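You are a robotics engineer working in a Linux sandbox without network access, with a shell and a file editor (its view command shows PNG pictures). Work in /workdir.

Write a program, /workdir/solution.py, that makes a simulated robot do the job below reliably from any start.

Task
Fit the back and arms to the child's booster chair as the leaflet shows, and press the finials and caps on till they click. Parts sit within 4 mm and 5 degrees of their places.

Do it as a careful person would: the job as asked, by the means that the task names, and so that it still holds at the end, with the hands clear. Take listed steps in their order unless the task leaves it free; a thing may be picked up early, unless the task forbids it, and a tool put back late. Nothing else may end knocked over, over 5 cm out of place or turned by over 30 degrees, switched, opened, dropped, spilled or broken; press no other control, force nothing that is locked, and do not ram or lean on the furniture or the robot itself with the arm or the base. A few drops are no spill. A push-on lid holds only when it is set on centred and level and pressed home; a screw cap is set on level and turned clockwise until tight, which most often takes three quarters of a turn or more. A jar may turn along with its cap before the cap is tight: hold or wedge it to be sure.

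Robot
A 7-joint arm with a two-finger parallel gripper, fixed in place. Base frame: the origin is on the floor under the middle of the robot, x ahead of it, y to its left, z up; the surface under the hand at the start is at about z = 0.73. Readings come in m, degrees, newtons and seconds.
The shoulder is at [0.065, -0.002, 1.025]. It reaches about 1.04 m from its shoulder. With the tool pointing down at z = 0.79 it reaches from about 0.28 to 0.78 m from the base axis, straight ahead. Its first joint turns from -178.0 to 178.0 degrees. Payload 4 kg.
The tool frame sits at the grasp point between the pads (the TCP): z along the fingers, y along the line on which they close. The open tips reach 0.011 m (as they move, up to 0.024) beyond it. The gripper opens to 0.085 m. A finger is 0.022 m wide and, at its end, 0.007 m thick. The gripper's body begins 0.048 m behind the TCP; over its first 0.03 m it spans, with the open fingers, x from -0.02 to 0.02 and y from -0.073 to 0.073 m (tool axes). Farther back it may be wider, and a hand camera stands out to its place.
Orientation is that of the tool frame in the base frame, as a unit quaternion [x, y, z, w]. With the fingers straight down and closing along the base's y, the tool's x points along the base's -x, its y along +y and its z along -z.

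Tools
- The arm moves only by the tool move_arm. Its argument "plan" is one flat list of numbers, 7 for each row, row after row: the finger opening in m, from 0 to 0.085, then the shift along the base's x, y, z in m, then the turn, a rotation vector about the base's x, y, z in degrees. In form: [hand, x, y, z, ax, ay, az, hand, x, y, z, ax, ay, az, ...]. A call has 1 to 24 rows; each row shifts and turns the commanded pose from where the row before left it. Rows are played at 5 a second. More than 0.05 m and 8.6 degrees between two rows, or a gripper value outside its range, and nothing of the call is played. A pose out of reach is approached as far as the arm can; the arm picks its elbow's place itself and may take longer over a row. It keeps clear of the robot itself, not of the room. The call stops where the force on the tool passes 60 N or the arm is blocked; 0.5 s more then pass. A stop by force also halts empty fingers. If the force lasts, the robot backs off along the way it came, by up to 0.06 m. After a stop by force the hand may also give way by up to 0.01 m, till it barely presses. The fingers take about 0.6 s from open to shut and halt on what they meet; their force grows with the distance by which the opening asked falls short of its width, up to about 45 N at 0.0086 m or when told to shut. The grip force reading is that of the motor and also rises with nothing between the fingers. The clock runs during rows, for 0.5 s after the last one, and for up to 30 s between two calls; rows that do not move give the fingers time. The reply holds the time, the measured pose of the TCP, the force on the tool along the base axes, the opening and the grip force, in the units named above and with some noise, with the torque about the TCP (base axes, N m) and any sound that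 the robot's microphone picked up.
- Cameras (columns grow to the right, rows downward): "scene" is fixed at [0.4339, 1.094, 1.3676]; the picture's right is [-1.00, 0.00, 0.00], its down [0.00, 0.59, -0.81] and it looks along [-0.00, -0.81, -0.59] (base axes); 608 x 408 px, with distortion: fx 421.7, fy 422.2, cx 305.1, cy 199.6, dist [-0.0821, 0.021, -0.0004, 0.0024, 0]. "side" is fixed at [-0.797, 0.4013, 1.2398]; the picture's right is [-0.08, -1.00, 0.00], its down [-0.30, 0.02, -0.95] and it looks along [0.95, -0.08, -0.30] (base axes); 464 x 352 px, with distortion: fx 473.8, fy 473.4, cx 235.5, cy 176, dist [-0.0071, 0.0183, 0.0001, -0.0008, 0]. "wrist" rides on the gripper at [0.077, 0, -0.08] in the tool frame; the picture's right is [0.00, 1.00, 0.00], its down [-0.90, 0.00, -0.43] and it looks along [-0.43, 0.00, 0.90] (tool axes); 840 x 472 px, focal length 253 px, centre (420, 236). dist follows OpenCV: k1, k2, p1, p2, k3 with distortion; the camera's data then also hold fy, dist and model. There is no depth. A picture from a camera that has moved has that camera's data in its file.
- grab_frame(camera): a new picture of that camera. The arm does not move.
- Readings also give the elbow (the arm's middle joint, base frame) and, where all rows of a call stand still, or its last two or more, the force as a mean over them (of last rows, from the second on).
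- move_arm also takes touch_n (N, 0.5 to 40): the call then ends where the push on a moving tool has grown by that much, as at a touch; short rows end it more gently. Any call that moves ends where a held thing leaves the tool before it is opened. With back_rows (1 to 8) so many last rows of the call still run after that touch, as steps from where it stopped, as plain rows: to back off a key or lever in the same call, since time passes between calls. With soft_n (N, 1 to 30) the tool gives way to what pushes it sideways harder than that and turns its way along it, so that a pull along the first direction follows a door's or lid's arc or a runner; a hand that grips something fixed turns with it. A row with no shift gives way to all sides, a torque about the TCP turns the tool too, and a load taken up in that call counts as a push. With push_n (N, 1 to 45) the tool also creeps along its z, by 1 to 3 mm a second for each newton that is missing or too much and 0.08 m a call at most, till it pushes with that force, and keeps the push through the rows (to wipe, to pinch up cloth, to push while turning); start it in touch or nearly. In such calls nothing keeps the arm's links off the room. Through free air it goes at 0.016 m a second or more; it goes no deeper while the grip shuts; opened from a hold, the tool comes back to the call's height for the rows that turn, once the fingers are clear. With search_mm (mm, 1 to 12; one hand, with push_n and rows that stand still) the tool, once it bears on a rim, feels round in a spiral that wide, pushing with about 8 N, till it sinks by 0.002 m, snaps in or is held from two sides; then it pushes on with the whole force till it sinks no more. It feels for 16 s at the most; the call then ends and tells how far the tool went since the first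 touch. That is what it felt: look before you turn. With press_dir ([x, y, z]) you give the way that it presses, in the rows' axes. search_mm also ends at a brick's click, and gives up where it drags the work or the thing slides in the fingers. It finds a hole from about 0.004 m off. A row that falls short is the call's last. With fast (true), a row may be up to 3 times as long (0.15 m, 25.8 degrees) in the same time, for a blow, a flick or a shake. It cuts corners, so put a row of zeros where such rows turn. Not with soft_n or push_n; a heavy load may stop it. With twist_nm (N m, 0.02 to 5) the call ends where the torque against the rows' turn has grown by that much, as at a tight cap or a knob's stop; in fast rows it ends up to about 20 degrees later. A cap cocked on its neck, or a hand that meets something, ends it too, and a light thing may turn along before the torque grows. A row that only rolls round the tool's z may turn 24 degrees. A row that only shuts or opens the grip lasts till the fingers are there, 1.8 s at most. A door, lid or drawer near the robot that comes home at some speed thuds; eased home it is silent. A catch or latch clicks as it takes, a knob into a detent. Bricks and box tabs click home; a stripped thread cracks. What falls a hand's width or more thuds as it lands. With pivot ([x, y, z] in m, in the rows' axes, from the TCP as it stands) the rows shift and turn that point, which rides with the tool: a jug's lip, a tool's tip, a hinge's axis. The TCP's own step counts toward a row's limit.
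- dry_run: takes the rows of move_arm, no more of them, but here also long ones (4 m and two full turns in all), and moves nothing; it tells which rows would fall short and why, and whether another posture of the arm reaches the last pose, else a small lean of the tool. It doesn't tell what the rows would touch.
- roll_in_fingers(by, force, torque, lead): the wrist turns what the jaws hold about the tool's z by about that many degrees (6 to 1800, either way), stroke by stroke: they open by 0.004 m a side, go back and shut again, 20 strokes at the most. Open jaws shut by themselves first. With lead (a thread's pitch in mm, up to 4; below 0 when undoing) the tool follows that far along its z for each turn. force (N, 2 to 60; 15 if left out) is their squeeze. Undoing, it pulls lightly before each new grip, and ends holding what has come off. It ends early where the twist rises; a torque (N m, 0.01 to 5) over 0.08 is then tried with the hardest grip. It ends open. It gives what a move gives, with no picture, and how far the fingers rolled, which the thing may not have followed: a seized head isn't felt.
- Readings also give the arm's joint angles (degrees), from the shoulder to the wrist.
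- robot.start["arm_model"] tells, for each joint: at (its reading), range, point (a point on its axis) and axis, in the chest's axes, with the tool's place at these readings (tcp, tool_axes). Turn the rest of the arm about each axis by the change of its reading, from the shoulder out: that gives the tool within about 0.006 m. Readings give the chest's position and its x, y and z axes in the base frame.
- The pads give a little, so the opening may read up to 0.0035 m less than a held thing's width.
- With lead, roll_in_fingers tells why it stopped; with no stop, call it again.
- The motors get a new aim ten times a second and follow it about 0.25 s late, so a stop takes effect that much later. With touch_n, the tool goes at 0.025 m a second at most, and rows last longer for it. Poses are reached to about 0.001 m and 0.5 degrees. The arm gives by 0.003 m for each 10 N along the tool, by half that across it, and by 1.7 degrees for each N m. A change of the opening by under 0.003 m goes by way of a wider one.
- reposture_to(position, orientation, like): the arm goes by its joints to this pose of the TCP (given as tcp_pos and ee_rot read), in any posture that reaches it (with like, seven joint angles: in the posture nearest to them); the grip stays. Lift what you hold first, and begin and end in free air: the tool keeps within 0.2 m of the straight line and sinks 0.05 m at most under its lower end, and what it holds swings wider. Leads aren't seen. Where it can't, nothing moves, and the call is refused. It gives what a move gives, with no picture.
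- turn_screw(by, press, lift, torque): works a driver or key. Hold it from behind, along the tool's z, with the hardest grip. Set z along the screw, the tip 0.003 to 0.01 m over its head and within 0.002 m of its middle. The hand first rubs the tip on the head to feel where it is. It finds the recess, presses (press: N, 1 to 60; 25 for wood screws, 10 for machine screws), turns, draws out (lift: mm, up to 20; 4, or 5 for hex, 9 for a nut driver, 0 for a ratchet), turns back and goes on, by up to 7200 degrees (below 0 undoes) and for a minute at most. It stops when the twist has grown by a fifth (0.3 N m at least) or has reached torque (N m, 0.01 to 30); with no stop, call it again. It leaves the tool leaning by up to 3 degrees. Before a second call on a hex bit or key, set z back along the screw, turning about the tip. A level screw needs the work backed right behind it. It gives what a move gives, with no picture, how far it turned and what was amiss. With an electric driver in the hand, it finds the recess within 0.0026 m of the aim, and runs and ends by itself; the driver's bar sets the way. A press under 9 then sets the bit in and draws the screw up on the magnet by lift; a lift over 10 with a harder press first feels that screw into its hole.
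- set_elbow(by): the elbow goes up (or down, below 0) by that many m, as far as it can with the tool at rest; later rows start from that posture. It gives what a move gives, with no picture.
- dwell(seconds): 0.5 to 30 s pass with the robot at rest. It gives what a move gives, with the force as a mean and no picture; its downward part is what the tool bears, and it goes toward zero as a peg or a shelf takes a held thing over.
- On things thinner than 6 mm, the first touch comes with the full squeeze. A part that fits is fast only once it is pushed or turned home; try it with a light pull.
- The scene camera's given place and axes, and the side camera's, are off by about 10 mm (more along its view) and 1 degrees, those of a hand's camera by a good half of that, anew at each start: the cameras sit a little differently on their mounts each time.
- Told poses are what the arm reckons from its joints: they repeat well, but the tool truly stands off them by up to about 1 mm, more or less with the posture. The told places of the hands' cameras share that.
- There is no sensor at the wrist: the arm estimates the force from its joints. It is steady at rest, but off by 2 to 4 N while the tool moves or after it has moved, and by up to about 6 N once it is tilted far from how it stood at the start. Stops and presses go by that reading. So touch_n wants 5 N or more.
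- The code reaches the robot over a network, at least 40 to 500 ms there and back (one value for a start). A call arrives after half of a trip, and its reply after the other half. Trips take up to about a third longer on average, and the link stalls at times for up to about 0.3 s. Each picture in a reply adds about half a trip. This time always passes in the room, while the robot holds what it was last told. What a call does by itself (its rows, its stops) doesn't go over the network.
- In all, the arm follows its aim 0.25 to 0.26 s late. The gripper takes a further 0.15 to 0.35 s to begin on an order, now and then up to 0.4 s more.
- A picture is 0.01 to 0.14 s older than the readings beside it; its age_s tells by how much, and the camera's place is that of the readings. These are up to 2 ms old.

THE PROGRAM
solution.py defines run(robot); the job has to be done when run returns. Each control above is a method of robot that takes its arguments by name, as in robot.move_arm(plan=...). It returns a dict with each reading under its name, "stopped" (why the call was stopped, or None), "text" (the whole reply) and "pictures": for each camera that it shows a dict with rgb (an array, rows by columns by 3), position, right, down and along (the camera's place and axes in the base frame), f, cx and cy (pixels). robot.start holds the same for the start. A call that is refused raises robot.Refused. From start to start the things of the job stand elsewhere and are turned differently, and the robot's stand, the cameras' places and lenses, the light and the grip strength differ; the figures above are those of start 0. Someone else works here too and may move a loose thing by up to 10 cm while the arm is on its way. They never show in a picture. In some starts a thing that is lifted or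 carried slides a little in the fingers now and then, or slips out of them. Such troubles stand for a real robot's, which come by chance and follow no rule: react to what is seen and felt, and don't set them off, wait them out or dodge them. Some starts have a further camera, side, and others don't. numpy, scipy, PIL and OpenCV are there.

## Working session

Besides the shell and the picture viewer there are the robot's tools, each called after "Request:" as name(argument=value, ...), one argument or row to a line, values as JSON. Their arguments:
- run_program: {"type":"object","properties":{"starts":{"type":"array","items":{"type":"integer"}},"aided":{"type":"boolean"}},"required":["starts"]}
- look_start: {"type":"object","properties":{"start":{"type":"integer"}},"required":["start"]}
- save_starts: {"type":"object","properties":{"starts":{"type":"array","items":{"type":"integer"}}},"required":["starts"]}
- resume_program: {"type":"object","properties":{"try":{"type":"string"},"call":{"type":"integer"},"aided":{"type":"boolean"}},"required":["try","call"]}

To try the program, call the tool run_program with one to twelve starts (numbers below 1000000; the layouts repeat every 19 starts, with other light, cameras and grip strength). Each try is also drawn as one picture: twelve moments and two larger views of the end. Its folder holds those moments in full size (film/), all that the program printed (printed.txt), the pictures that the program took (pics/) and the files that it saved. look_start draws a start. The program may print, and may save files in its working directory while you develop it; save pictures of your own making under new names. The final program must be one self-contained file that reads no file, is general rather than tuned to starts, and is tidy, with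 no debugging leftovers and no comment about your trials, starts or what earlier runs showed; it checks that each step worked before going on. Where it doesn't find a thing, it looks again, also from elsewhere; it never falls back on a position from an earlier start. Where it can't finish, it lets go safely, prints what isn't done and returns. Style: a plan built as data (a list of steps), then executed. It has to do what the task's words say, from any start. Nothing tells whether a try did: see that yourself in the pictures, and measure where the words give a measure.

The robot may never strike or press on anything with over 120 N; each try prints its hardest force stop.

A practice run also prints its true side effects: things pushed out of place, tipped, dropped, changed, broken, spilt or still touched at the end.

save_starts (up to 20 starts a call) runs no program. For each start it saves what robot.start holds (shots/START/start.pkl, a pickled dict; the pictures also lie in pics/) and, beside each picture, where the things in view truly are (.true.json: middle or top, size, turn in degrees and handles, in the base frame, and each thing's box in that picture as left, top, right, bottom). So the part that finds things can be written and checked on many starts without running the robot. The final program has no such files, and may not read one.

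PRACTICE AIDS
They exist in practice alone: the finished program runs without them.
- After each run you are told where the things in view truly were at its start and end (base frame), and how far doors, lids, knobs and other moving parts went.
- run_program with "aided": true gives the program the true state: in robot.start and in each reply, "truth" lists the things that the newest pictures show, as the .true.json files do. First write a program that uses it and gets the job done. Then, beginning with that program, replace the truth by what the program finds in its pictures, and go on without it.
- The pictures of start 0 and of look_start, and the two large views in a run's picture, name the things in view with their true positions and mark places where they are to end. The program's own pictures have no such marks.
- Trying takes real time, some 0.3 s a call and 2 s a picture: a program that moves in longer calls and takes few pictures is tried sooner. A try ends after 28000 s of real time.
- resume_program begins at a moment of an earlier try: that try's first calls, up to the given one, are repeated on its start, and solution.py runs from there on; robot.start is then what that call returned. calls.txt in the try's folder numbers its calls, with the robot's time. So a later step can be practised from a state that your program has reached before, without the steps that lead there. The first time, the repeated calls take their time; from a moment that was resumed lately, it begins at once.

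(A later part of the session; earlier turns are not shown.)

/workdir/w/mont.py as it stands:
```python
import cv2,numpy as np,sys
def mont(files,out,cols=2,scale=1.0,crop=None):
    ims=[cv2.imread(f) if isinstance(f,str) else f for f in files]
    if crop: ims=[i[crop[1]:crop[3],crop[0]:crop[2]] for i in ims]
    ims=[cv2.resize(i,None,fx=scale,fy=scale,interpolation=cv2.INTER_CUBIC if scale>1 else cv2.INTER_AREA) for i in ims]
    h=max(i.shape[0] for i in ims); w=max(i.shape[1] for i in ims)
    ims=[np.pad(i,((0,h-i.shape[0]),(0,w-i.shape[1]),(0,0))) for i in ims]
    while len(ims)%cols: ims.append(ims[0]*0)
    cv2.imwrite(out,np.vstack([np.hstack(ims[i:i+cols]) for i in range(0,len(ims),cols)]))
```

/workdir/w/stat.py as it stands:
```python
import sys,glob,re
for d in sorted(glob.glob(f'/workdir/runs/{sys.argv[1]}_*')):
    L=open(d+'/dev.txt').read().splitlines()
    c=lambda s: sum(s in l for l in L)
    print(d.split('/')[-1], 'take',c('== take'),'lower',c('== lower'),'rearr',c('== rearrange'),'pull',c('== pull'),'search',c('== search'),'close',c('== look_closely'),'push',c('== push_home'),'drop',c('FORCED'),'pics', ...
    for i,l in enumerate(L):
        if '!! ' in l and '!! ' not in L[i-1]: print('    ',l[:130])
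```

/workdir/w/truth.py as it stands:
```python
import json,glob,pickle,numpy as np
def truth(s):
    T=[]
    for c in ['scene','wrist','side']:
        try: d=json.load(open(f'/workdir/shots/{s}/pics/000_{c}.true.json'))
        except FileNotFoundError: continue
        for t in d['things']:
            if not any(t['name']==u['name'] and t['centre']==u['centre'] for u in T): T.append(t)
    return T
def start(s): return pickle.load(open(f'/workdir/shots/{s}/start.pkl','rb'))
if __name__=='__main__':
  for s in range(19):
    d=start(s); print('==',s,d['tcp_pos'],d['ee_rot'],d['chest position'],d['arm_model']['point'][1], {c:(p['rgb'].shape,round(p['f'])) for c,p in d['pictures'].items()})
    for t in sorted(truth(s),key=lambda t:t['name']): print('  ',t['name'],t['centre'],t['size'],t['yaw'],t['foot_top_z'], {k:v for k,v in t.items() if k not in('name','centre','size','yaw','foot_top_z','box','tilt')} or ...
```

Request:
run_program(
  starts=[134,148,146,150,135,151,147,133,137,139,141,143],
  aided=true,
)

```text
start 134: the program ran to its end; ended at 689 s after 345 calls; force stops 0; side effects: none; picture: runs/031_start134/film.png
truly, at the start (base frame, m): booster chair seat middle [0.391, 0.461, 0.759], turned -136.0 degrees; chair back post middle [0.549, 0.321, 0.844], turned -37.0 degrees; chair back post middle [0.51, 0.35, 0.844], turned -37.0 degrees; chair arm post middle [0.429, 0.161, 0.795], turned -37.0 degrees; chair arm post middle [0.39, 0.19, 0.795], turned -37.0 degrees; chair spindle middle [0.519, 0.281, 0.826], turned -37.0 degrees; chair spindle middle [0.48, 0.31, 0.826], turned -37.0 degrees; chair spindle middle [0.489, 0.241, 0.826], turned -37.0 degrees; chair spindle middle [0.45, 0.27, 0.826], turned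 -37.0 degrees; chair spindle middle [0.459, 0.201, 0.826], turned -37.0 degrees; chair armrest middle [0.305, 0.717, 0.736], turned -48.0 degrees; chair armrest middle [0.142, 0.62, 0.736], turned 33.0 degrees; red crest rail middle [0.586, 0.223, 0.747], turned 46.0 degrees; red chair finial middle [0.265, 0.283, 0.741], turned -27.0 degrees; red chair finial middle [0.196, 0.418, 0.741], turned 69.0 degrees; dark armrest cap middle [0.25, 0.331, 0.738], turned -41.0 degrees
truly, at the end (base frame, m): booster chair seat middle [0.391, 0.461, 0.759], turned -136.0 degrees; chair back post middle [0.377, 0.32, 0.864], turned -34.0 degrees; chair back post middle [0.533, 0.47, 0.864], turned -33.0 degrees; chair arm post middle [0.429, 0.577, 0.815], turned -1.0 degrees; chair arm post middle [0.273, 0.427, 0.815], turned -2.0 degrees; chair spindle middle [0.507, 0.444, 0.846], turned -30.0 degrees; chair spindle middle [0.455, 0.394, 0.846], turned -31.0 degrees; chair spindle middle [0.403, 0.345, 0.846], turned 14.0 degrees; chair spindle middle [0.481, 0.419, 0.846], turned -18.0 degrees; chair spindle middle [0.429, 0.369, 0.846], turned 14.0 degrees; chair armrest middle [0.321, 0.379, 0.857], turned -136.0 degrees; chair armrest middle [0.476, 0.529, 0.857], turned -136.0 degrees; red crest rail middle [0.455, 0.395, 0.942], turned 44.0 degrees; red chair finial middle [0.533, 0.47, 0.971], turned -119.0 degrees; red chair finial middle [0.377, 0.32, 0.971], turned 61.0 degrees; dark armrest cap middle [0.273, 0.427, 0.872], turned -149.0 degrees
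Trying to fit the armrest at -108 mm: the part slipped out of the fingers.
finished 688.7

start 148: the program ran to its end; ended at 577 s after 327 calls; force stops 0; side effects: none; picture: runs/031_start148/film.png
truly, at the start (base frame, m): booster chair seat middle [0.462, 0.543, 0.759], turned -139.0 degrees; chair back post middle [0.642, 0.373, 0.844], turned -47.0 degrees; chair back post middle [0.61, 0.408, 0.844], turned -47.0 degrees; chair arm post middle [0.495, 0.237, 0.795], turned -47.0 degrees; chair arm post middle [0.463, 0.273, 0.795], turned -47.0 degrees; chair spindle middle [0.606, 0.339, 0.826], turned -47.0 degrees; chair spindle middle [0.573, 0.374, 0.826], turned -47.0 degrees; chair spindle middle [0.569, 0.305, 0.826], turned -47.0 degrees; chair spindle middle [0.536, 0.34, 0.826], turned -47.0 degrees; chair spindle middle [0.532, 0.271, 0.826], turned -47.0 degrees; chair armrest middle [0.406, 0.773, 0.736], turned -45.0 degrees; chair armrest middle [0.237, 0.639, 0.736], turned 133.0 degrees; red crest rail middle [0.644, 0.238, 0.747], turned 47.0 degrees; red chair finial middle [0.275, 0.589, 0.741], turned -86.0 degrees; red chair finial middle [0.357, 0.396, 0.741], turned 96.0 degrees; dark armrest cap middle [0.375, 0.268, 0.738], turned -69.0 degrees
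truly, at the end (base frame, m): booster chair seat middle [0.376, 0.465, 0.759], turned -139.0 degrees; chair back post middle [0.355, 0.325, 0.864], turned -33.0 degrees; chair back post middle [0.518, 0.467, 0.864], turned -38.0 degrees; chair arm post middle [0.419, 0.58, 0.815], turned -18.0 degrees; chair arm post middle [0.256, 0.438, 0.815], turned -7.0 degrees; chair spindle middle [0.409, 0.372, 0.846], turned -4.0 degrees; chair spindle middle [0.49, 0.443, 0.846], turned -50.0 degrees; chair spindle middle [0.436, 0.396, 0.846], turned -35.0 degrees; chair spindle middle [0.382, 0.349, 0.846], turned -4.0 degrees; chair spindle middle [0.463, 0.419, 0.846], turned -19.0 degrees; chair armrest middle [0.301, 0.387, 0.857], turned -139.0 degrees; chair armrest middle [0.464, 0.529, 0.857], turned -139.0 degrees; red crest rail middle [0.436, 0.396, 0.943], turned 41.0 degrees; red chair finial middle [0.355, 0.325, 0.971], turned -134.0 degrees; red chair finial middle [0.518, 0.467, 0.971], turned 78.0 degrees; dark armrest cap middle [0.256, 0.438, 0.872], turned 17.0 degrees
finished 576.9

start 146: the program ran to its end; ended at 553 s after 342 calls; force stops 0; side effects: none; picture: runs/031_start146/film.png
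truly, at the start (base frame, m): booster chair seat middle [0.535, 0.451, 0.759], turned 47.0 degrees; chair back post middle [0.637, 0.234, 0.844], turned -48.0 degrees; chair back post middle [0.605, 0.27, 0.844], turned -48.0 degrees; chair arm post middle [0.488, 0.1, 0.795], turned -48.0 degrees; chair arm post middle [0.456, 0.136, 0.795], turned -48.0 degrees; chair spindle middle [0.599, 0.2, 0.826], turned -48.0 degrees; chair spindle middle [0.567, 0.236, 0.826], turned -48.0 degrees; chair spindle middle [0.562, 0.167, 0.826], turned -48.0 degrees; chair spindle middle [0.53, 0.203, 0.826], turned -48.0 degrees; chair spindle middle [0.525, 0.134, 0.826], turned -48.0 degrees; chair armrest middle [0.465, 0.631, 0.736], turned 136.0 degrees; chair armrest middle [0.389, 0.668, 0.736], turned -36.0 degrees; red crest rail middle [0.753, 0.187, 0.747], turned 52.0 degrees; red chair finial middle [0.594, 0.079, 0.741], turned 140.0 degrees; red chair finial middle [0.327, 0.329, 0.741], turned -106.0 degrees; dark armrest cap middle [0.647, 0.326, 0.738], turned 67.0 degrees
truly, at the end (base frame, m): booster chair seat middle [0.456, 0.372, 0.759], turned 47.0 degrees; chair back post middle [0.464, 0.513, 0.864], turned -29.0 degrees; chair back post middle [0.315, 0.356, 0.864], turned -13.0 degrees; chair arm post middle [0.424, 0.253, 0.815], turned -27.0 degrees; chair arm post middle [0.573, 0.41, 0.815], turned -28.0 degrees; chair spindle middle [0.439, 0.487, 0.846], turned 2.0 degrees; chair spindle middle [0.365, 0.409, 0.846], turned 2.0 degrees; chair spindle middle [0.34, 0.383, 0.846], turned 17.0 degrees; chair spindle middle [0.389, 0.435, 0.846], turned -29.0 degrees; chair spindle middle [0.414, 0.461, 0.846], turned 2.0 degrees;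 chair armrest middle [0.524, 0.457, 0.857], turned 47.0 degrees; chair armrest middle [0.375, 0.3, 0.857], turned 46.0 degrees; red crest rail middle [0.39, 0.435, 0.943], turned 47.0 degrees; red chair finial middle [0.315, 0.356, 0.971], turned 169.0 degrees; red chair finial middle [0.464, 0.513, 0.971], turned -45.0 degrees; dark armrest cap middle [0.573, 0.41, 0.872], turned 83.0 degrees
finished 553.0

start 150: the program ran to its end; ended at 568 s after 357 calls; force stops 0; side effects: none; picture: runs/031_start150/film.png
truly, at the start (base frame, m): booster chair seat middle [0.687, 0.089, 0.759], turned -171.0 degrees; chair back post middle [0.716, -0.145, 0.844], turned -89.0 degrees; chair back post middle [0.715, -0.097, 0.844], turned -89.0 degrees; chair arm post middle [0.516, -0.149, 0.795], turned -89.0 degrees; chair arm post middle [0.515, -0.101, 0.795], turned -89.0 degrees; chair spindle middle [0.666, -0.146, 0.826], turned -89.0 degrees; chair spindle middle [0.665, -0.098, 0.826], turned -89.0 degrees; chair spindle middle [0.616, -0.147, 0.826], turned -89.0 degrees; chair spindle middle [0.615, -0.099, 0.826], turned -89.0 degrees; chair spindle middle [0.566, -0.148, 0.826], turned -89.0 degrees; chair armrest middle [0.62, 0.267, 0.736], turned -96.0 degrees; chair armrest middle [0.717, 0.348, 0.736], turned 80.0 degrees; red crest rail middle [0.582, -0.227, 0.747], turned 2.0 degrees; red chair finial middle [0.557, 0.388, 0.741], turned -176.0 degrees; red chair finial middle [0.469, 0.067, 0.741], turned 132.0 degrees; dark armrest cap middle [0.392, 0.105, 0.738], turned -171.0 degrees
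truly, at the end (base frame, m): booster chair seat middle [0.595, 0.071, 0.759], turned -170.0 degrees; chair back post middle [0.505, -0.039, 0.864], turned -80.0 degrees; chair back post middle [0.718, 0.0, 0.864], turned -80.0 degrees; chair arm post middle [0.691, 0.147, 0.815], turned -65.0 degrees; chair arm post middle [0.478, 0.109, 0.815], turned -49.0 degrees; chair spindle middle [0.541, -0.033, 0.846], turned -94.0 degrees; chair spindle middle [0.682, -0.007, 0.846], turned -80.0 degrees; chair spindle middle [0.647, -0.013, 0.846], turned -64.0 degrees; chair spindle middle [0.576, -0.026, 0.846], turned -95.0 degrees; chair spindle middle [0.612, -0.02, 0.846], turned -80.0 degrees; chair armrest middle [0.703, 0.081, 0.857], turned -170.0 degrees; chair armrest middle [0.491, 0.042, 0.857], turned -170.0 degrees; red crest rail middle [0.612, -0.019, 0.943], turned 10.0 degrees; red chair finial middle [0.718, 0.0, 0.971], turned 137.0 degrees; red chair finial middle [0.505, -0.039, 0.971], turned 126.0 degrees; dark armrest cap middle [0.478, 0.109, 0.872], turned 170.0 degrees
finished 568.3

start 135: the program ran to its end; ended at 492 s after 304 calls; force stops 0; side effects: none; picture: runs/031_start135/film.png
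truly, at the start (base frame, m): booster chair seat middle [0.34, 0.482, 0.759], turned -45.0 degrees; chair back post middle [0.574, 0.41, 0.844], turned -44.0 degrees; chair back post middle [0.54, 0.443, 0.844], turned -44.0 degrees; chair arm post middle [0.435, 0.266, 0.795], turned -44.0 degrees; chair arm post middle [0.401, 0.3, 0.795], turned -44.0 degrees; chair spindle middle [0.539, 0.374, 0.826], turned -44.0 degrees; chair spindle middle [0.505, 0.407, 0.826], turned -44.0 degrees; chair spindle middle [0.505, 0.338, 0.826], turned -44.0 degrees; chair spindle middle [0.47, 0.371, 0.826], turned -44.0 degrees; chair spindle middle [0.47, 0.302, 0.826], turned -44.0 degrees; chair armrest middle [0.325, 0.713, 0.736], turned -52.0 degrees; chair armrest middle [0.255, 0.757, 0.736], turned -47.0 degrees; red crest rail middle [0.596, 0.294, 0.747], turned 59.0 degrees; red chair finial middle [0.192, 0.58, 0.741], turned 86.0 degrees; red chair finial middle [0.277, 0.279, 0.741], turned -107.0 degrees; dark armrest cap middle [0.434, 0.638, 0.738], turned -125.0 degrees
truly, at the end (base frame, m): booster chair seat middle [0.34, 0.482, 0.759], turned -45.0 degrees; chair back post middle [0.482, 0.47, 0.864], turned -29.0 degrees; chair back post middle [0.329, 0.623, 0.864], turned -16.0 degrees; chair arm post middle [0.375, 0.364, 0.815], turned -30.0 degrees; chair arm post middle [0.223, 0.517, 0.815], turned -15.0 degrees; chair spindle middle [0.354, 0.598, 0.846], turned 30.0 degrees; chair spindle middle [0.456, 0.496, 0.846], turned 15.0 degrees; chair spindle middle [0.405, 0.547, 0.846], turned -15.0 degrees; chair spindle middle [0.38, 0.572, 0.846], turned 15.0 degrees; chair spindle middle [0.43, 0.521, 0.846], turned 30.0 degrees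; chair armrest middle [0.271, 0.565, 0.857], turned -45.0 degrees; chair armrest middle [0.423, 0.412, 0.857], turned -45.0 degrees; red crest rail middle [0.405, 0.547, 0.943], turned 135.0 degrees; red chair finial middle [0.482, 0.47, 0.971], turned 146.0 degrees; red chair finial middle [0.329, 0.623, 0.971], turned -3.0 degrees; dark armrest cap middle [0.375, 0.364, 0.872], turned -169.0 degrees
finished 492.3

start 151: the program ran to its end; ended at 724 s after 342 calls; force stops 0; side effects: none; picture: runs/031_start151/film.png
truly, at the start (base frame, m): booster chair seat middle [0.376, 0.498, 0.759], turned -44.0 degrees; chair back post middle [0.587, 0.385, 0.844], turned -49.0 degrees; chair back post middle [0.555, 0.421, 0.844], turned -49.0 degrees; chair arm post middle [0.437, 0.252, 0.795], turned -49.0 degrees; chair arm post middle [0.405, 0.288, 0.795], turned -49.0 degrees; chair spindle middle [0.55, 0.352, 0.826], turned -49.0 degrees; chair spindle middle [0.518, 0.388, 0.826], turned -49.0 degrees; chair spindle middle [0.512, 0.318, 0.826], turned -49.0 degrees; chair spindle middle [0.48, 0.354, 0.826], turned -49.0 degrees; chair spindle middle [0.475, 0.285, 0.826], turned -49.0 degrees; chair armrest middle [0.373, 0.739, 0.736], turned -144.0 degrees; chair armrest middle [0.195, 0.638, 0.736], turned 145.0 degrees; red crest rail middle [0.603, 0.278, 0.747], turned 43.0 degrees; red chair finial middle [0.19, 0.426, 0.741], turned -147.0 degrees; red chair finial middle [0.337, 0.279, 0.741], turned 161.0 degrees; dark armrest cap middle [0.394, 0.222, 0.738], turned 43.0 degrees
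truly, at the end (base frame, m): booster chair seat middle [0.359, 0.479, 0.759], turned -43.0 degrees; chair back post middle [0.501, 0.472, 0.864], turned -43.0 degrees; chair back post middle [0.344, 0.62, 0.864], turned -13.0 degrees; chair arm post middle [0.398, 0.363, 0.815], turned -29.0 degrees; chair arm post middle [0.241, 0.511, 0.815], turned -13.0 degrees; chair spindle middle [0.475, 0.497, 0.846], turned 16.0 degrees; chair spindle middle [0.37, 0.595, 0.846], turned 32.0 degrees; chair spindle middle [0.396, 0.571, 0.846], turned 32.0 degrees; chair spindle middle [0.449, 0.522, 0.846], turned 16.0 degrees; chair spindle middle [0.422, 0.546, 0.846], turned -17.0 degrees; chair armrest middle [0.445, 0.412, 0.857], turned -43.0 degrees; chair armrest middle [0.287, 0.561, 0.857], turned -43.0 degrees; red crest rail middle [0.423, 0.546, 0.943], turned 137.0 degrees; red chair finial middle [0.344, 0.62, 0.971], turned -100.0 degrees; red chair finial middle [0.501, 0.472, 0.971], turned -153.0 degrees; dark armrest cap middle [0.241, 0.511, 0.872], turned 89.0 degrees
finished 722.7

start 147: the program ran to its end; ended at 976 s after 438 calls; force stops 0; side effects: none; picture: runs/031_start147/film.png
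truly, at the start (base frame, m): booster chair seat middle [0.401, 0.404, 0.759], turned -44.0 degrees; chair back post middle [0.69, 0.325, 0.844], turned -54.0 degrees; chair back post middle [0.662, 0.364, 0.844], turned -54.0 degrees; chair arm post middle [0.528, 0.208, 0.795], turned -54.0 degrees; chair arm post middle [0.5, 0.247, 0.795], turned -54.0 degrees; chair spindle middle [0.65, 0.296, 0.826], turned -54.0 degrees; chair spindle middle [0.622, 0.335, 0.826], turned -54.0 degrees; chair spindle middle [0.609, 0.267, 0.826], turned -54.0 degrees; chair spindle middle [0.581, 0.306, 0.826], turned -54.0 degrees; chair spindle middle [0.569, 0.237, 0.826], turned -54.0 degrees; chair armrest middle [0.259, 0.576, 0.736], turned 134.0 degrees; chair armrest middle [0.438, 0.659, 0.736], turned -133.0 degrees; red crest rail middle [0.637, 0.171, 0.747], turned -134.0 degrees; red chair finial middle [0.42, 0.158, 0.741], turned 175.0 degrees; red chair finial middle [0.131, 0.439, 0.741], turned 173.0 degrees; dark armrest cap middle [0.485, 0.075, 0.738], turned -179.0 degrees
truly, at the end (base frame, m): booster chair seat middle [0.401, 0.404, 0.759], turned -44.0 degrees; chair back post middle [0.543, 0.394, 0.864], turned -29.0 degrees; chair back post middle [0.388, 0.545, 0.864], turned -14.0 degrees; chair arm post middle [0.438, 0.287, 0.815], turned -45.0 degrees; chair arm post middle [0.283, 0.437, 0.815], turned -15.0 degrees; chair spindle middle [0.414, 0.52, 0.846], turned -89.0 degrees; chair spindle middle [0.491, 0.445, 0.846], turned 46.0 degrees; chair spindle middle [0.408, 0.464, 0.836], turned 51.0 degrees; chair spindle middle [0.44, 0.495, 0.846], turned -59.0 degrees; chair spindle middle [0.465, 0.47, 0.846], turned -29.0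 degrees; chair armrest middle [0.33, 0.486, 0.857], turned -44.0 degrees; chair armrest middle [0.486, 0.335, 0.857], turned -44.0 degrees; red crest rail middle [0.637, 0.171, 0.747], turned -134.0 degrees; red chair finial middle [0.42, 0.158, 0.741], turned 175.0 degrees; red chair finial middle [0.131, 0.439, 0.741], turned 173.0 degrees; dark armrest cap middle [0.485, 0.075, 0.738], turned -179.0 degrees
Trying to fit the spindle at -36 mm: the part slipped out of the fingers.
Trying to fit the spindle at 72 mm: there is no way to bring the spindle to its place.
Trying to fit the spindle at 72 mm: no spindle was found.
Trying to fit the spindle at 72 mm: no spindle was found.
Trying to fit the spindle at 72 mm: no spindle was found.
GAVE UP at step 13 976.1

start 133: the program ran to its end; ended at 726 s after 443 calls; force stops 0; side effects: none; picture: runs/031_start133/film.png
truly, at the start (base frame, m): booster chair seat middle [0.449, 0.43, 0.759], turned -40.0 degrees; chair back post middle [0.659, 0.289, 0.844], turned -44.0 degrees; chair back post middle [0.624, 0.322, 0.844], turned -44.0 degrees; chair arm post middle [0.52, 0.145, 0.795], turned -44.0 degrees; chair arm post middle [0.485, 0.178, 0.795], turned -44.0 degrees; chair spindle middle [0.624, 0.253, 0.826], turned -44.0 degrees; chair spindle middle [0.59, 0.286, 0.826], turned -44.0 degrees; chair spindle middle [0.589, 0.217, 0.826], turned -44.0 degrees; chair spindle middle [0.555, 0.25, 0.826], turned -44.0 degrees; chair spindle middle [0.555, 0.181, 0.826], turned -44.0 degrees; chair armrest middle [0.374, 0.622, 0.736], turned -45.0 degrees; chair armrest middle [0.254, 0.598, 0.736], turned -35.0 degrees; red crest rail middle [0.716, 0.211, 0.747], turned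 -137.0 degrees; red chair finial middle [0.393, 0.157, 0.741], turned 110.0 degrees; red chair finial middle [0.114, 0.45, 0.741], turned 40.0 degrees; dark armrest cap middle [0.254, 0.502, 0.738], turned 113.0 degrees
truly, at the end (base frame, m): booster chair seat middle [0.347, 0.307, 0.759], turned -40.0 degrees; chair back post middle [0.489, 0.309, 0.864], turned -39.0 degrees; chair back post middle [0.322, 0.446, 0.864], turned -11.0 degrees; chair arm post middle [0.227, 0.331, 0.815], turned 9.0 degrees; chair arm post middle [0.393, 0.193, 0.815], turned -25.0 degrees; chair spindle middle [0.35, 0.423, 0.846], turned -70.0 degrees; chair spindle middle [0.461, 0.332, 0.846], turned 35.0 degrees; chair spindle middle [0.433, 0.355, 0.846], turned -70.0 degrees; chair spindle middle [0.405, 0.378, 0.846], turned -25.0 degrees; chair spindle middle [0.378, 0.4, 0.846], turned 51.0 degrees; chair armrest middle [0.27, 0.383, 0.857], turned -40.0 degrees; chair armrest middle [0.436, 0.245, 0.857], turned -40.0 degrees; red crest rail middle [0.406, 0.378, 0.943], turned 140.0 degrees; red chair finial middle [0.322, 0.446, 0.971], turned 139.0 degrees; red chair finial middle [0.489, 0.309, 0.971], turned -11.0 degrees; dark armrest cap middle [0.393, 0.193, 0.872], turned 74.0 degrees
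Trying to lay the parts out within reach: the finial is not between the fingers.
finished 726.1

start 137: the program ran to its end; ended at 644 s after 362 calls; force stops 0; side effects: none; picture: runs/031_start137/film.png
truly, at the start (base frame, m): booster chair seat middle [0.411, 0.411, 0.759], turned -45.0 degrees; chair back post middle [0.652, 0.309, 0.844], turned -47.0 degrees; chair back post middle [0.62, 0.345, 0.844], turned -47.0 degrees; chair arm post middle [0.505, 0.174, 0.795], turned -47.0 degrees; chair arm post middle [0.473, 0.209, 0.795], turned -47.0 degrees; chair spindle middle [0.616, 0.275, 0.826], turned -47.0 degrees; chair spindle middle [0.583, 0.311, 0.826], turned -47.0 degrees; chair spindle middle [0.579, 0.241, 0.826], turned -47.0 degrees; chair spindle middle [0.546, 0.277, 0.826], turned -47.0 degrees; chair spindle middle [0.542, 0.208, 0.826], turned -47.0 degrees; chair armrest middle [0.565, 0.491, 0.736], turned -134.0 degrees; chair armrest middle [0.355, 0.65, 0.736], turned -75.0 degrees; red crest rail middle [0.667, 0.235, 0.747], turned 39.0 degrees; red chair finial middle [0.234, 0.36, 0.741], turned 40.0 degrees; red chair finial middle [0.285, 0.526, 0.741], turned -48.0 degrees; dark armrest cap middle [0.263, 0.304, 0.738], turned 91.0 degrees
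truly, at the end (base frame, m): booster chair seat middle [0.369, 0.369, 0.759], turned -45.0 degrees; chair back post middle [0.51, 0.358, 0.864], turned -30.0 degrees; chair back post middle [0.357, 0.51, 0.864], turned -15.0 degrees; chair arm post middle [0.251, 0.404, 0.815], turned 1.0 degrees; chair arm post middle [0.404, 0.252, 0.815], turned -45.0 degrees; chair spindle middle [0.459, 0.409, 0.846], turned 30.0 degrees; chair spindle middle [0.383, 0.485, 0.846], turned -90.0 degrees; chair spindle middle [0.485, 0.383, 0.846], turned 45.0 degrees; chair spindle middle [0.408, 0.459, 0.846], turned 30.0 degrees; chair spindle middle [0.434, 0.434, 0.846], turned -31.0 degrees; chair armrest middle [0.453, 0.3, 0.857], turned -45.0 degrees; chair armrest middle [0.299, 0.452, 0.857], turned -45.0 degrees; red crest rail middle [0.434, 0.434, 0.943], turned 135.0 degrees; red chair finial middle [0.357, 0.51, 0.971], turned 39.0 degrees; red chair finial middle [0.51, 0.358, 0.971], turned -35.0 degrees; dark armrest cap middle [0.251, 0.404, 0.872], turned 94.0 degrees
finished 643.4

start 139: the program ran to its end; ended at 612 s after 350 calls; force stops 0; side effects: none; picture: runs/031_start139/film.png
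truly, at the start (base frame, m): booster chair seat middle [0.472, 0.514, 0.759], turned -137.0 degrees; chair back post middle [0.635, 0.344, 0.844], turned -53.0 degrees; chair back post middle [0.606, 0.382, 0.844], turned -53.0 degrees; chair arm post middle [0.476, 0.223, 0.795], turned -53.0 degrees; chair arm post middle [0.447, 0.261, 0.795], turned -53.0 degrees; chair spindle middle [0.596, 0.314, 0.826], turned -53.0 degrees; chair spindle middle [0.566, 0.352, 0.826], turned -53.0 degrees; chair spindle middle [0.556, 0.284, 0.826], turned -53.0 degrees; chair spindle middle [0.527, 0.322, 0.826], turned -53.0 degrees; chair spindle middle [0.516, 0.253, 0.826], turned -53.0 degrees; chair armrest middle [0.447, 0.769, 0.736], turned -42.0 degrees; chair armrest middle [0.325, 0.73, 0.736], turned -41.0 degrees; red crest rail middle [0.661, 0.239, 0.747], turned -135.0 degrees; red chair finial middle [0.337, 0.358, 0.741], turned -47.0 degrees; red chair finial middle [0.161, 0.53, 0.741], turned 78.0 degrees; dark armrest cap middle [0.213, 0.483, 0.738], turned 17.0 degrees
truly, at the end (base frame, m): booster chair seat middle [0.395, 0.438, 0.759], turned -136.0 degrees; chair back post middle [0.38, 0.297, 0.864], turned -32.0 degrees; chair back post middle [0.536, 0.446, 0.864], turned -31.0 degrees; chair arm post middle [0.277, 0.405, 0.815], turned -19.0 degrees; chair arm post middle [0.433, 0.554, 0.815], turned -32.0 degrees; chair spindle middle [0.484, 0.396, 0.846], turned -46.0 degrees; chair spindle middle [0.432, 0.346, 0.846], turned -77.0 degrees; chair spindle middle [0.404, 0.321, 0.846], turned -61.0 degrees; chair spindle middle [0.51, 0.421, 0.846], turned -61.0 degrees; chair spindle middle [0.458, 0.371, 0.846], turned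 -32.0 degrees; chair armrest middle [0.324, 0.356, 0.857], turned -136.0 degrees; chair armrest middle [0.48, 0.506, 0.857], turned -136.0 degrees; red crest rail middle [0.661, 0.239, 0.747], turned -135.0 degrees; red chair finial middle [0.236, 0.554, 0.741], turned -20.0 degrees; red chair finial middle [0.161, 0.53, 0.741], turned 78.0 degrees; dark armrest cap middle [0.213, 0.483, 0.738], turned 17.0 degrees
Trying to fit the crest rail at 0 mm: the hand met something on its way to the crest rail.
Trying to fit the crest rail at 0 mm: the hand met something on its way to the crest rail.
Trying to fit the crest rail at 0 mm: the hand met something on its way to the crest rail.
Trying to fit the crest rail at 0 mm: the hand met something on its way to the crest rail.
GAVE UP at step 14 611.6

start 141: the program ran to its end; ended at 537 s after 329 calls; force stops 0; side effects: none; picture: runs/031_start141/film.png
truly, at the start (base frame, m): booster chair seat middle [0.374, 0.442, 0.759], turned -45.0 degrees; chair back post middle [0.623, 0.361, 0.844], turned -44.0 degrees; chair back post middle [0.589, 0.395, 0.844], turned -44.0 degrees; chair arm post middle [0.483, 0.218, 0.795], turned -44.0 degrees; chair arm post middle [0.449, 0.252, 0.795], turned -44.0 degrees; chair spindle middle [0.588, 0.326, 0.826], turned -44.0 degrees; chair spindle middle [0.554, 0.359, 0.826], turned -44.0 degrees; chair spindle middle [0.553, 0.29, 0.826], turned -44.0 degrees; chair spindle middle [0.519, 0.323, 0.826], turned -44.0 degrees; chair spindle middle [0.518, 0.254, 0.826], turned -44.0 degrees; chair armrest middle [0.537, 0.533, 0.736], turned -147.0 degrees; chair armrest middle [0.343, 0.746, 0.736], turned -47.0 degrees; red crest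 rail middle [0.611, 0.24, 0.747], turned 33.0 degrees; red chair finial middle [0.13, 0.545, 0.741], turned 91.0 degrees; red chair finial middle [0.177, 0.37, 0.741], turned 151.0 degrees; dark armrest cap middle [0.212, 0.537, 0.738], turned 18.0 degrees
truly, at the end (base frame, m): booster chair seat middle [0.374, 0.442, 0.759], turned -45.0 degrees; chair back post middle [0.516, 0.43, 0.864], turned -32.0 degrees; chair back post middle [0.364, 0.584, 0.864], turned -15.0 degrees; chair arm post middle [0.409, 0.325, 0.815], turned -15.0 degrees; chair arm post middle [0.257, 0.478, 0.815], turned -1.0 degrees; chair spindle middle [0.465, 0.481, 0.846], turned 29.0 degrees; chair spindle middle [0.415, 0.532, 0.846], turned 30.0 degrees; chair spindle middle [0.389, 0.558, 0.846], turned -91.0 degrees; chair spindle middle [0.44, 0.507, 0.846], turned -16.0 degrees; chair spindle middle [0.491, 0.456, 0.846], turned 29.0 degrees; chair armrest middle [0.457, 0.373, 0.857], turned -45.0 degrees; chair armrest middle [0.306, 0.526, 0.857], turned -45.0 degrees; red crest rail middle [0.44, 0.507, 0.943], turned 135.0 degrees; red chair finial middle [0.516, 0.43, 0.971], turned 15.0 degrees; red chair finial middle [0.364, 0.584, 0.971], turned 61.0 degrees; dark armrest cap middle [0.409, 0.325, 0.872], turned -42.0 degrees
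Trying to fit the finial at 108 mm: the finial is not where it was.
finished 537.2

start 143: the program ran to its end; ended at 668 s after 334 calls; force stops 0; side effects: none; picture: runs/031_start143/film.png
truly, at the start (base frame, m): booster chair seat middle [0.404, 0.454, 0.759], turned -43.0 degrees; chair back post middle [0.601, 0.31, 0.844], turned -47.0 degrees; chair back post middle [0.568, 0.345, 0.844], turned -47.0 degrees; chair arm post middle [0.455, 0.173, 0.795], turned -47.0 degrees; chair arm post middle [0.422, 0.208, 0.795], turned -47.0 degrees; chair spindle middle [0.564, 0.276, 0.826], turned -47.0 degrees; chair spindle middle [0.531, 0.311, 0.826], turned -47.0 degrees; chair spindle middle [0.528, 0.241, 0.826], turned -47.0 degrees; chair spindle middle [0.495, 0.276, 0.826], turned -47.0 degrees; chair spindle middle [0.492, 0.207, 0.826], turned -47.0 degrees; chair armrest middle [0.325, 0.621, 0.736], turned -43.0 degrees; chair armrest middle [0.124, 0.577, 0.736], turned 111.0 degrees; red crest rail middle [0.596, 0.193, 0.747], turned -134.0 degrees; red chair finial middle [0.191, 0.388, 0.741], turned -158.0 degrees; red chair finial middle [0.437, 0.658, 0.741], turned -84.0 degrees; dark armrest cap middle [0.195, 0.496, 0.738], turned 85.0 degrees
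truly, at the end (base frame, m): booster chair seat middle [0.404, 0.454, 0.759], turned -43.0 degrees; chair back post middle [0.546, 0.449, 0.864], turned -28.0 degrees; chair back post middle [0.387, 0.595, 0.864], turned -13.0 degrees; chair arm post middle [0.285, 0.485, 0.815], turned -11.0 degrees; chair arm post middle [0.444, 0.339, 0.815], turned -29.0 degrees; chair spindle middle [0.492, 0.498, 0.846], turned 32.0 degrees; chair spindle middle [0.44, 0.546, 0.846], turned -73.0 degrees; chair spindle middle [0.413, 0.571, 0.846], turned 47.0 degrees; chair spindle middle [0.466, 0.522, 0.846], turned -28.0 degrees; chair spindle middle [0.519, 0.473, 0.846], turned 31.0 degrees; chair armrest middle [0.49, 0.388, 0.857], turned -43.0 degrees; chair armrest middle [0.331, 0.534, 0.857], turned -43.0 degrees; red crest rail middle [0.466, 0.522, 0.943], turned 137.0 degrees; red chair finial middle [0.546, 0.449, 0.971], turned -125.0 degrees; red chair finial middle [0.387, 0.595, 0.971], turned -81.0 degrees; dark armrest cap middle [0.444, 0.339, 0.872], turned 13.0 degrees
Trying to find the parts: it found no way there; nothing moved.
finished 666.8
```

```bash
cd /workdir; tail -40 /tmp/bash_jobs.1000/10a3d4c1c15c/stdout | cut -c1-260; python3 w/stat.py 031
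```

```text
132 []; 131 []; 129 []; 128 []; 127 []; 124 []; 123 []; 121 []; 118 []; 116 []; 115 []; 114 []; 6 []; 5 []; 11 []; 8 []; 3 []; 111 []; 12 []; 0 28s park cap; pull seat 35; pull seat 65; park fin; pull seat 65; !!there is no way to bring the armrest to its plac
1 39s pull armrest 50; finial 12 [-26   0   0]; park fin; park fin; park cap; pull seat 65; pull seat 65; pull armrest 100; !!there is no way to bring the armrest to its place
2 34s finial 21 [-11   0   0]; park fin; park cap; pull seat 65; pull seat 60; pull armrest 65; !!there is no way to bring the armrest to its place
3 19s finial 13 [22  0  0]; park fin; finial 10 [1 0 0]; park fin; pull seat 50; crest  3 [40 10  0]; finial 9 [-91  45   0]; finial 9 [-121   45    0]
4 53s park fin; park cap; park cap; pull seat 65; pull armrest 40; pull seat 60; !!there is no way to bring the armrest to its place
5 55s finial 14 [-8  0  0]; park fin; park fin; park cap; pull seat 165; pull armrest 10; pull armrest 75; pull armrest 15; !!there is no way to bring the armrest to its place
6 35s park fin; park cap; pull seat 115; pull seat 15; !!there is no way to bring the armrest to its place
7 27s finial 15 [-48   0   0]; park fin; park cap; pull seat 105; pull seat 55; !!there is no way to bring the armrest to its place
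8 6s crest  2 [10 10  1]
9 6s crest  7 [22  0 14]; finial 11 [4 0 0]; park fin
10 22s pull armrest 40; finial 18 [29 30  0]; park fin; park arm; !!there is no way to bring the armrest to its place
11 25s pull armrest 65; park cap; pull seat 65; pull seat 30; !!there is no way to bring the armrest to its place
12 21s pull armrest 10; park cap; pull seat 65; pull armrest 65; pull armrest 165; pull armrest 40; !!there is no way to bring the armrest to its place
13 24s finial 11 [-7  0  0]; park fin; park cap; pull seat 120; crest  7 [35  0 15]; finial 10 [-61  45   0]
14 11s pull armrest 40; pull armrest 45; park arm; !!there is no way to bring the armrest to its place
15 37s park fin; pull seat 125; pull seat 10; park arm; park arm; crest  7 [25 10 15]
16 36s finial 12 [-2  0  0]; park fin; pull seat 25; park cap; pull seat 65; pull seat 15; !!there is no way to bring the armrest to its place
17 72s park fin; park cap; pull seat 100; park cap; pull seat 65; pull seat 45; pull armrest 10; !!there is no way to bring the armrest to its place
18 31s pull seat 30; crest  14 [16  0 14]; park cre; finial 12 [-27   0   0]; park fin; finial 16 [13  0  0]; park fin; armres 10 [61 30  1]; park arm; crest  3 [31 10  0]
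031_start133 take 19 lower 16 rearr 8 pull 4 search 5 close 1 push 0 drop 0 pics 148 | [443 726.1]
     [ 65 137.9] !!  take the finial is not between the fingers
031_start134 take 18 lower 16 rearr 2 pull 0 search 1 close 1 push 0 drop 0 pics 111 | [345 688.7]
     [ 86 189.7] !!  take the part slipped out of the fingers
031_start135 take 16 lower 16 rearr 0 pull 0 search 0 close 0 push 0 drop 0 pics 100 | [304 492.3]
031_start137 take 19 lower 16 rearr 4 pull 1 search 1 close 0 push 0 drop 0 pics 115 | [362 643.4]
031_start139 take 18 lower 11 rearr 3 pull 1 search 4 close 3 push 0 drop 0 pics 116 | [350 611.6]
     [279 468.8] !!  take the hand met something on its way to the crest rail
     [302 515.9] !!  take the hand met something on its way to the crest rail
     [325 563.4] !!  take the hand met something on its way to the crest rail
     [348 609.2] !!  take the hand met something on its way to the crest rail
031_start141 take 17 lower 16 rearr 0 pull 0 search 1 close 1 push 0 drop 0 pics 110 | [329 537.2]
     [249 411.0] !!  take the finial is not where it was
031_start143 take 18 lower 16 rearr 4 pull 0 search 0 close 0 push 0 drop 0 pics 102 | [334 666.8]
031_start146 take 18 lower 16 rearr 2 pull 1 search 1 close 0 push 0 drop 0 pics 108 | [342 553.0]
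031_start147 take 12 lower 10 rearr 7 pull 1 search 5 close 8 push 0 drop 0 pics 169 | [438 976.1]
     [187 341.9] !!  set_down the part slipped out of the fingers
     [280 535.6] !!  fit there is no way to bring the spindle to its place
     [341 695.5] !!  fit no spindle was found
     [394 829.3] !!  fit no spindle was found
     [436 950.9] !!  fit no spindle was found
031_start148 take 17 lower 16 rearr 1 pull 1 search 1 close 0 push 0 drop 0 pics 105 | [327 576.9]
031_start150 take 18 lower 16 rearr 2 pull 1 search 1 close 0 push 0 drop 0 pics 116 | [357 568.3]
031_start151 take 18 lower 16 rearr 2 pull 1 search 1 close 0 push 0 drop 0 pics 106 | [342 722.7]
```

```bash
cd /workdir; grep -n "== fit.*crest" runs/031_start139/dev.txt | head -2; awk '/== fit.*crest/{f=1} f' runs/031_start139/dev.txt | head -40 | cut -c1-220
```

```text
565:[275 462.8] == fit (state 94) crest rail 
598:[298 498.4] == fit (state 99) crest rail 
[275 462.8] == fit (state 94) crest rail 
[275 462.8] == take (state 95) cost 2.4 crest rail 0 None
[276 466.4]   move 10  [0.6185 0.8251] [22 23 10  2] F [-15.6, 10.7, 6.9] T [-1.24, -1.55, -0.33] gap 35.1
[277 466.4] PIC 88 wrist
[278 467.6]   move 2  [0.6195 0.8245] [22 23 11  2] F [-27.1, 19.3, 15.0] T [-2.3, -2.44, -0.77] gap 35.6
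[279 468.8]   move 11 {'touch_n': 9.0} [0.6219 0.8223] [22 23 11  4] F [-0.6, 3.3, 0.5] T [-0.44, -0.06, -0.05] gap 34.8 stopped in row 3: TOUCH; the commanded pose now lies on the row's line, as far along as the tool go
[279 468.8] !!  take the hand met something on its way to the crest rail
[279 468.8] !!  fit the hand met something on its way to the crest rail
[279 468.8] == recover (state 96)
[280 469.6]   move 1  [0.6214 0.823 ] [22 23 11  3] F [-2.3, 4.3, 1.9] T [-0.44, -0.25, -0.12] gap 34.8
[281 471.2]   move 5  [0.6209 0.9129] [22 23 11  3] F [-4.8, 1.8, 0.2] T [-0.18, -0.38, -0.07] gap 34.8
[281 471.2] == search (state 97)
[282 474.0]   move 7  [0.4102 1.0801] [33  0 15 -1] F [0.2, -0.6, 0.2] T [0.15, 0.03, -0.07] gap 0.0
[283 474.0] PIC 89 wrist
[284 476.3]   move 4  [0.5491 1.0804] [36  0 30  0] F [0.7, 0.5, -1.1] T [0.0, 0.1, -0.02] gap 0.0
[285 476.3] PIC 90 wrist
[286 478.7]   move 8  [0.5504 1.08  ] [73  0 30  0] F [0.2, 1.8, -0.1] T [-0.14, 0.21, 0.09] gap 0.0
[287 478.7] PIC 91 wrist
[288 481.1]   move 4  [0.4103 1.0801] [75  0 15  0] F [-0.8, 2.6, 1.0] T [-0.38, 0.0, 0.06] gap 0.0
[289 481.1] PIC 92 wrist
[290 484.3]   move 12  [0.6001 1.0497] [ 53 -70   0   0] F [-0.1, 0.0, 1.6] T [0.07, 0.06, -0.07] gap 0.0
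[291 484.3] PIC 93 wrist
[291 484.3]     find_rack True
[291 484.3] == look_closely (state 98) crest rail
[292 489.6]   move 13  [0.5913 0.8066] [  28 -126    0    0] F [-2.1, -0.7, 1.4] T [0.05, -0.2, 0.06] gap 0.0
[293 489.6] PIC 94 wrist
[294 495.1]   move 23  [0.5591 0.8065] [24 58  0  0] F [-0.2, 1.2, 0.2] T [-0.21, 0.07, -0.13] gap 0.0 the upper arm leant on something, up to 7 N
[295 495.1] PIC 95 wrist
[296 497.0]   set_ 0 {'by': 0.15} [0.5587 0.8072] [24 58  0  0] F [0.3, 1.6, 0.4] T [-0.26, 0.14, -0.05] gap 0.0 out of reach, approached as far as the arm can: row 1 the upper arm leant on something, up to 7 N
[297 498.4]   move 4  [0.6304 0.8061] [26 26  0  0] F [-0.8, 0.5, -0.2] T [-0.03, -0.2, 0.03] gap 0.0
[298 498.4] PIC 96 wrist
[298 498.4]     find_fallen crest rail [0.66  0.24  0.747] lean 0 None TRUE e2 t0
[298 498.4]         crest rail 0.97/340 l0 e2 t0 | 0.97/340 l0 e2 t0 | 0.97/340 l0 e2 t0 | 0.97/340 l0 e2 t0 |
[298 498.4] == fit (state 99) crest rail 
[298 498.4] == take (state 100) cost 2.1 crest rail 0 None
[299 513.5]   move 4  [0.6406 0.8214] [23 23 19  0] F [-3.9, 13.6, -1.0] T [-1.2, -0.32, -0.33] gap 34.0
[300 513.5] PIC 97 wrist
[301 514.7]   move 2  [0.6421 0.8209] [23 22 20  1] F [-12.2, 28.9, 0.2] T [-1.92, -0.85, -0.04] gap 33.5
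[302 515.9]   move 11 {'touch_n': 9.0} [0.6427 0.8199] [23 22 20  2] F [-2.0, 2.7, 1.1] T [-0.1, -0.06, -0.08] gap 34.8 stopped in row 3: TOUCH; the commanded pose now lies on the row's line, as far along as the tool got
[302 515.9] !!  take the hand met something on its way to the crest rail
```

View /workdir/runs/031_start139/film.png

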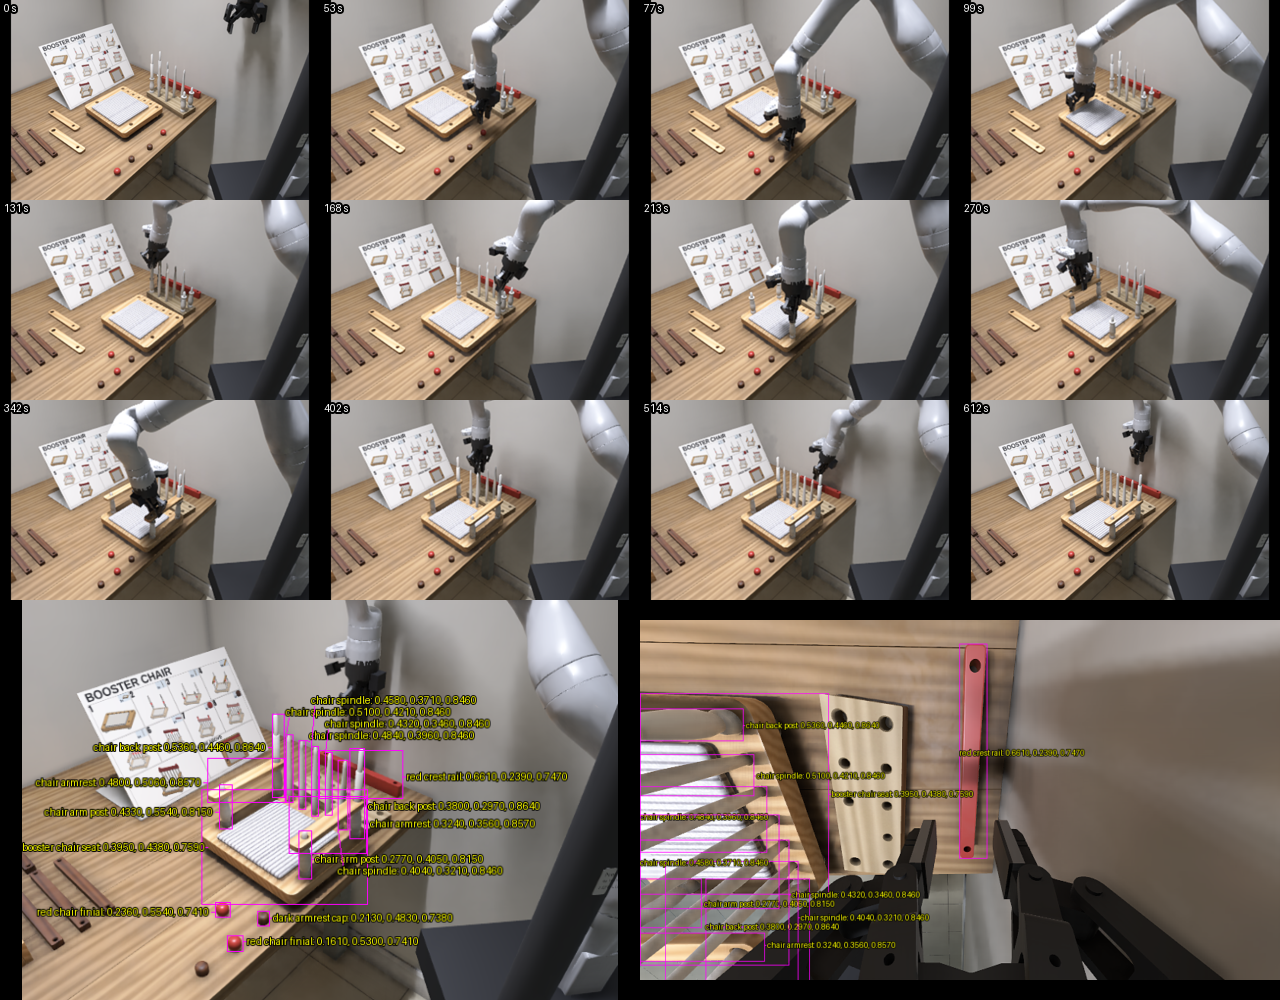

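```bash
cd /workdir; cat w/lib.py; cat w/pv.py; cat w/maps.py; grep -l "leant" runs/0[23]*/dev.txt | head -30
```

```text
import sys,glob,pickle,json,os,time
sys.path.insert(0,'/workdir/w')
from mont import mont
from truth import truth,start
SRC=sorted(glob.glob('/workdir/src/*.py'))
import numpy as np; np.set_printoptions(suppress=True,linewidth=170)
for _f in SRC: exec(compile(open(_f).read(),_f,'exec'))
def mkview(l,mount=np.zeros(6)):
    v=View(l['pic'],mount,Pose(l['p'],l['R']).carry(hand_balls(l['gap']))); v.rgb=l['pic']['rgb']; v.name=l['name']; v.gap=l['gap']; return v
def load(f): return pickle.load(open(f,'rb'))
def survey(s,mount=np.zeros(6)):
    D=load(sorted(glob.glob(f'/workdir/runs/0[01][08]_start{s}/log.pkl'))[-1])
    return {l['name']:mkview(l,mount) for l in D['log']},D['start']
SV=[12,13,7,8,9,11,14,15,16,2,5,17]
def tr(s,n): return [t for t in truth(s%19) if n in t['name']]
def draw(view,items,k=3,pad=20,box=None,size=None,mask=True):
    """items: (kind,pose)"""
    E=[]
    for kind,pose in items:
        P,n,t=kind.edges(pose.local(view.pose.p)); E.append(view.pixels(pose(P)))
    E=np.vstack(E); H,W=view.rgb.shape[:2]
    if box is None:
        I=E[(E[:,0]>0)&(E[:,0]<W)&(E[:,1]>0)&(E[:,1]<H)]
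        if not len(I): I=np.array([[0,0],[W,H]])
        box=(max(int(I[:,0].min()-pad),0),max(int(I[:,1].min()-pad),0),min(int(I[:,0].max()+pad),W),min(int(I[:,1].max()+pad),H))
    if size: k=min(size[0]/(box[2]-box[0]),size[1]/(box[3]-box[1]))
    im=view.rgb[box[1]:box[3],box[0]:box[2],::-1].copy()
    if mask: im[view.free[box[1]:box[3],box[0]:box[2]]<0.5,0]|=64
    im=cv2.resize(im,None,fx=k,fy=k,interpolation=cv2.INTER_CUBIC)
    for p in (E-box[:2]+0.5)*k-0.5:
        if abs(p).max()<1e4: cv2.circle(im,(int(p[0]*16),int(p[1]*16)),14,(0,255,0),-1,cv2.LINE_AA,4)
    return im
def world_of(s):
    d=load('/workdir/w/worlds.pkl')[s]; K=Kinematics.__new__(Kinematics); K.__dict__.update(d['K']); W=World(); kinds={k.name:k for k in globals().values() if isinstance(k,Kind)}
    for n,p,R,h in d['things']:
        t=Thing(kinds[n],Pose(p,R),W.rack if h else None); W.things.append(t)
        if n=='seat': W.seat=t
        if n=='rack': W.rack=t
    G=W.ground=Ground.__new__(Ground); G.wall,G.edge,G.clutter,c,G.beyond=d['ground']; G.shoulder=K.shoulder; G.chart=Chart([],c+0.7,0.7,0.004)
    return W,K
KINDS={k.name:k for k in list(globals().values()) if isinstance(k,Kind)}
class FakeArm(Arm):
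    pose=gap=None
    def __init__(s): pass
def dev(run):
    f=glob.glob(f'/workdir/runs/{run}/dev.pkl'); assert len(f)==1,f
    return load(f[0])
def devworld(D,d):
    W=World(); W.mount=d['mount']; A=FakeArm(); A.pose=Pose(*d['tool']); A.gap=d['gap']; W.arm=A
    W.things=[Thing(KINDS[n],Pose(p,R)) for n,p,R,h,x in d['things']]
    for t,(n,p,R,h,x) in zip(W.things,d['things']): t.host=None if h is None else A if h=='arm' else W.things[h]; t.__dict__.update(x)
    W.seat=next(iter(W.all(SEAT)),None); W.rack=next(iter(W.all(RACK)),None); W.held=next(iter(W.guests(A)),None)
    if D['ground']:
        G=W.ground=Ground.__new__(Ground); G.wall,G.edge,G.clutter,c=D['ground'][:4]; G.shoulder=d['kin']['shoulder']; G.beyond,G.wall=(D['ground'][4],G.wall) if len(D['ground'])>4 else (G.wall,G.wall+.15); G.chart=Chart([],c+0.7,0.7,0.004)
    W.tidy=False; A.held_by=W.held and W.held.kind.grips[d.get('grip') or 0]
    W.kin=Kinematics.__new__(Kinematics); W.kin.__dict__.update(d['kin'])
    return W
def devview(D,i,mount=None):
    P=D['pics'][i]; pic=dict(P['cam'],rgb=cv2.imdecode(P['png'],1)); W=devworld(D,P['state'])
    if P['tool'][0] is not None: W.arm.pose=Pose(P['tool'][0],Rotation.from_quat(P['tool'][1]).as_matrix())
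    v=View(pic,W.mount if mount is None else mount,W.arm.pose.carry(hand_balls(W.arm.gap))) if P['camera']=='wrist' else View(pic)
    v.rgb=pic['rgb']; return v,W
from lib import *
run,i=sys.argv[1],[int(a) for a in sys.argv[2].split(',')]
D=dev(run); ims=[]
for j in i:
    v,W=devview(D,j)
    names=sys.argv[3].split(',') if len(sys.argv)>3 else None
    items=[(t.kind,t.pose) for t in W.things if names is None or t.kind.name in names]
    ims.append(draw(v,items,size=(1200,700) if len(i)==1 else (700,450),box=None if names else (0,0,840,472)))
H=max(m.shape[0] for m in ims); Wd=max(m.shape[1] for m in ims)
ims=[cv2.copyMakeBorder(m,0,H-m.shape[0],0,Wd-m.shape[1],0) for m in ims]
if len(ims)>1:
    if len(ims)%2: ims.append(0*ims[0])
    im=np.vstack([np.hstack(ims[k:k+2]) for k in range(0,len(ims),2)])
else: im=ims[0]
cv2.imwrite('a.png',im)
from lib import *
def wmap(W,K,S=420,extra=(),title=''):
    out=K.outward(W.seat.pose.p); F=Pose.flat(at_height(K.shoulder,0),out)
    g=np.stack(np.meshgrid(np.linspace(.55,-.55,S),np.linspace(1.0,.2,int(S*.8/1.1))),-1)[...,::-1]
    P=F(np.dstack([g,np.full(g.shape[:2],TABLE)]))
    im=np.full(g.shape[:2]+(3,),(150,200,235),np.uint8)
    G=W.ground
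    if G:
        im[G.chart.read(G.edge,P)<0]=(230,230,230); im[G.chart.read(G.wall,P)<0]=(120,120,120); im[G.chart.read(G.beyond,P)<0]=(160,160,160); im[G.chart.read(G.clutter,P)<0]=(40,80,120)
    px=lambda p:(lambda q:(int((.55-q[1])/1.1*S),int((1.0-q[0])/1.1*S)))(F.local(p))
    col={'seat':(110,170,210),'rack':(110,150,140),'crest rail':(40,40,200),'finial':(0,0,255),'cap':(30,30,60),'armrest':(0,200,255)}
    for t in list(W.things)+list(extra):
        z=t.balls[:,2]; Q=P.copy(); m=np.zeros(g.shape[:2],bool)
        for h in np.linspace(z.min(),z.max(),4): Q[...,2]=h; m|=t.distance(Q)<0.001
        im[m]=(0,160,0) if t in extra else col.get(t.kind.name,(255,255,255))
        if t.kind is ARMREST: cv2.circle(im,px(t.pose([.082,0,0])),2,(0,0,0),-1)
        if t.kind is SEAT:
            for i in range(-3,4): cv2.circle(im,px(t.pose([.036*i,.092,0])),2,(0,0,0),-1)
    for r in (.4,.645,.727): cv2.circle(im,px(K.shoulder),int(r/1.1*S),(255,0,0),1)
    cv2.putText(im,title,(4,16),0,.55,(0,0,0),2)
    return im
if __name__=='__main__':
    ims=[wmap(*world_of(s),title=str(s)) for s in SV]
    cv2.imwrite('/workdir/w/o.png',np.vstack([np.hstack(ims[i:i+4]) for i in (0,4,8)]))
runs/031_start139/dev.txt
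```

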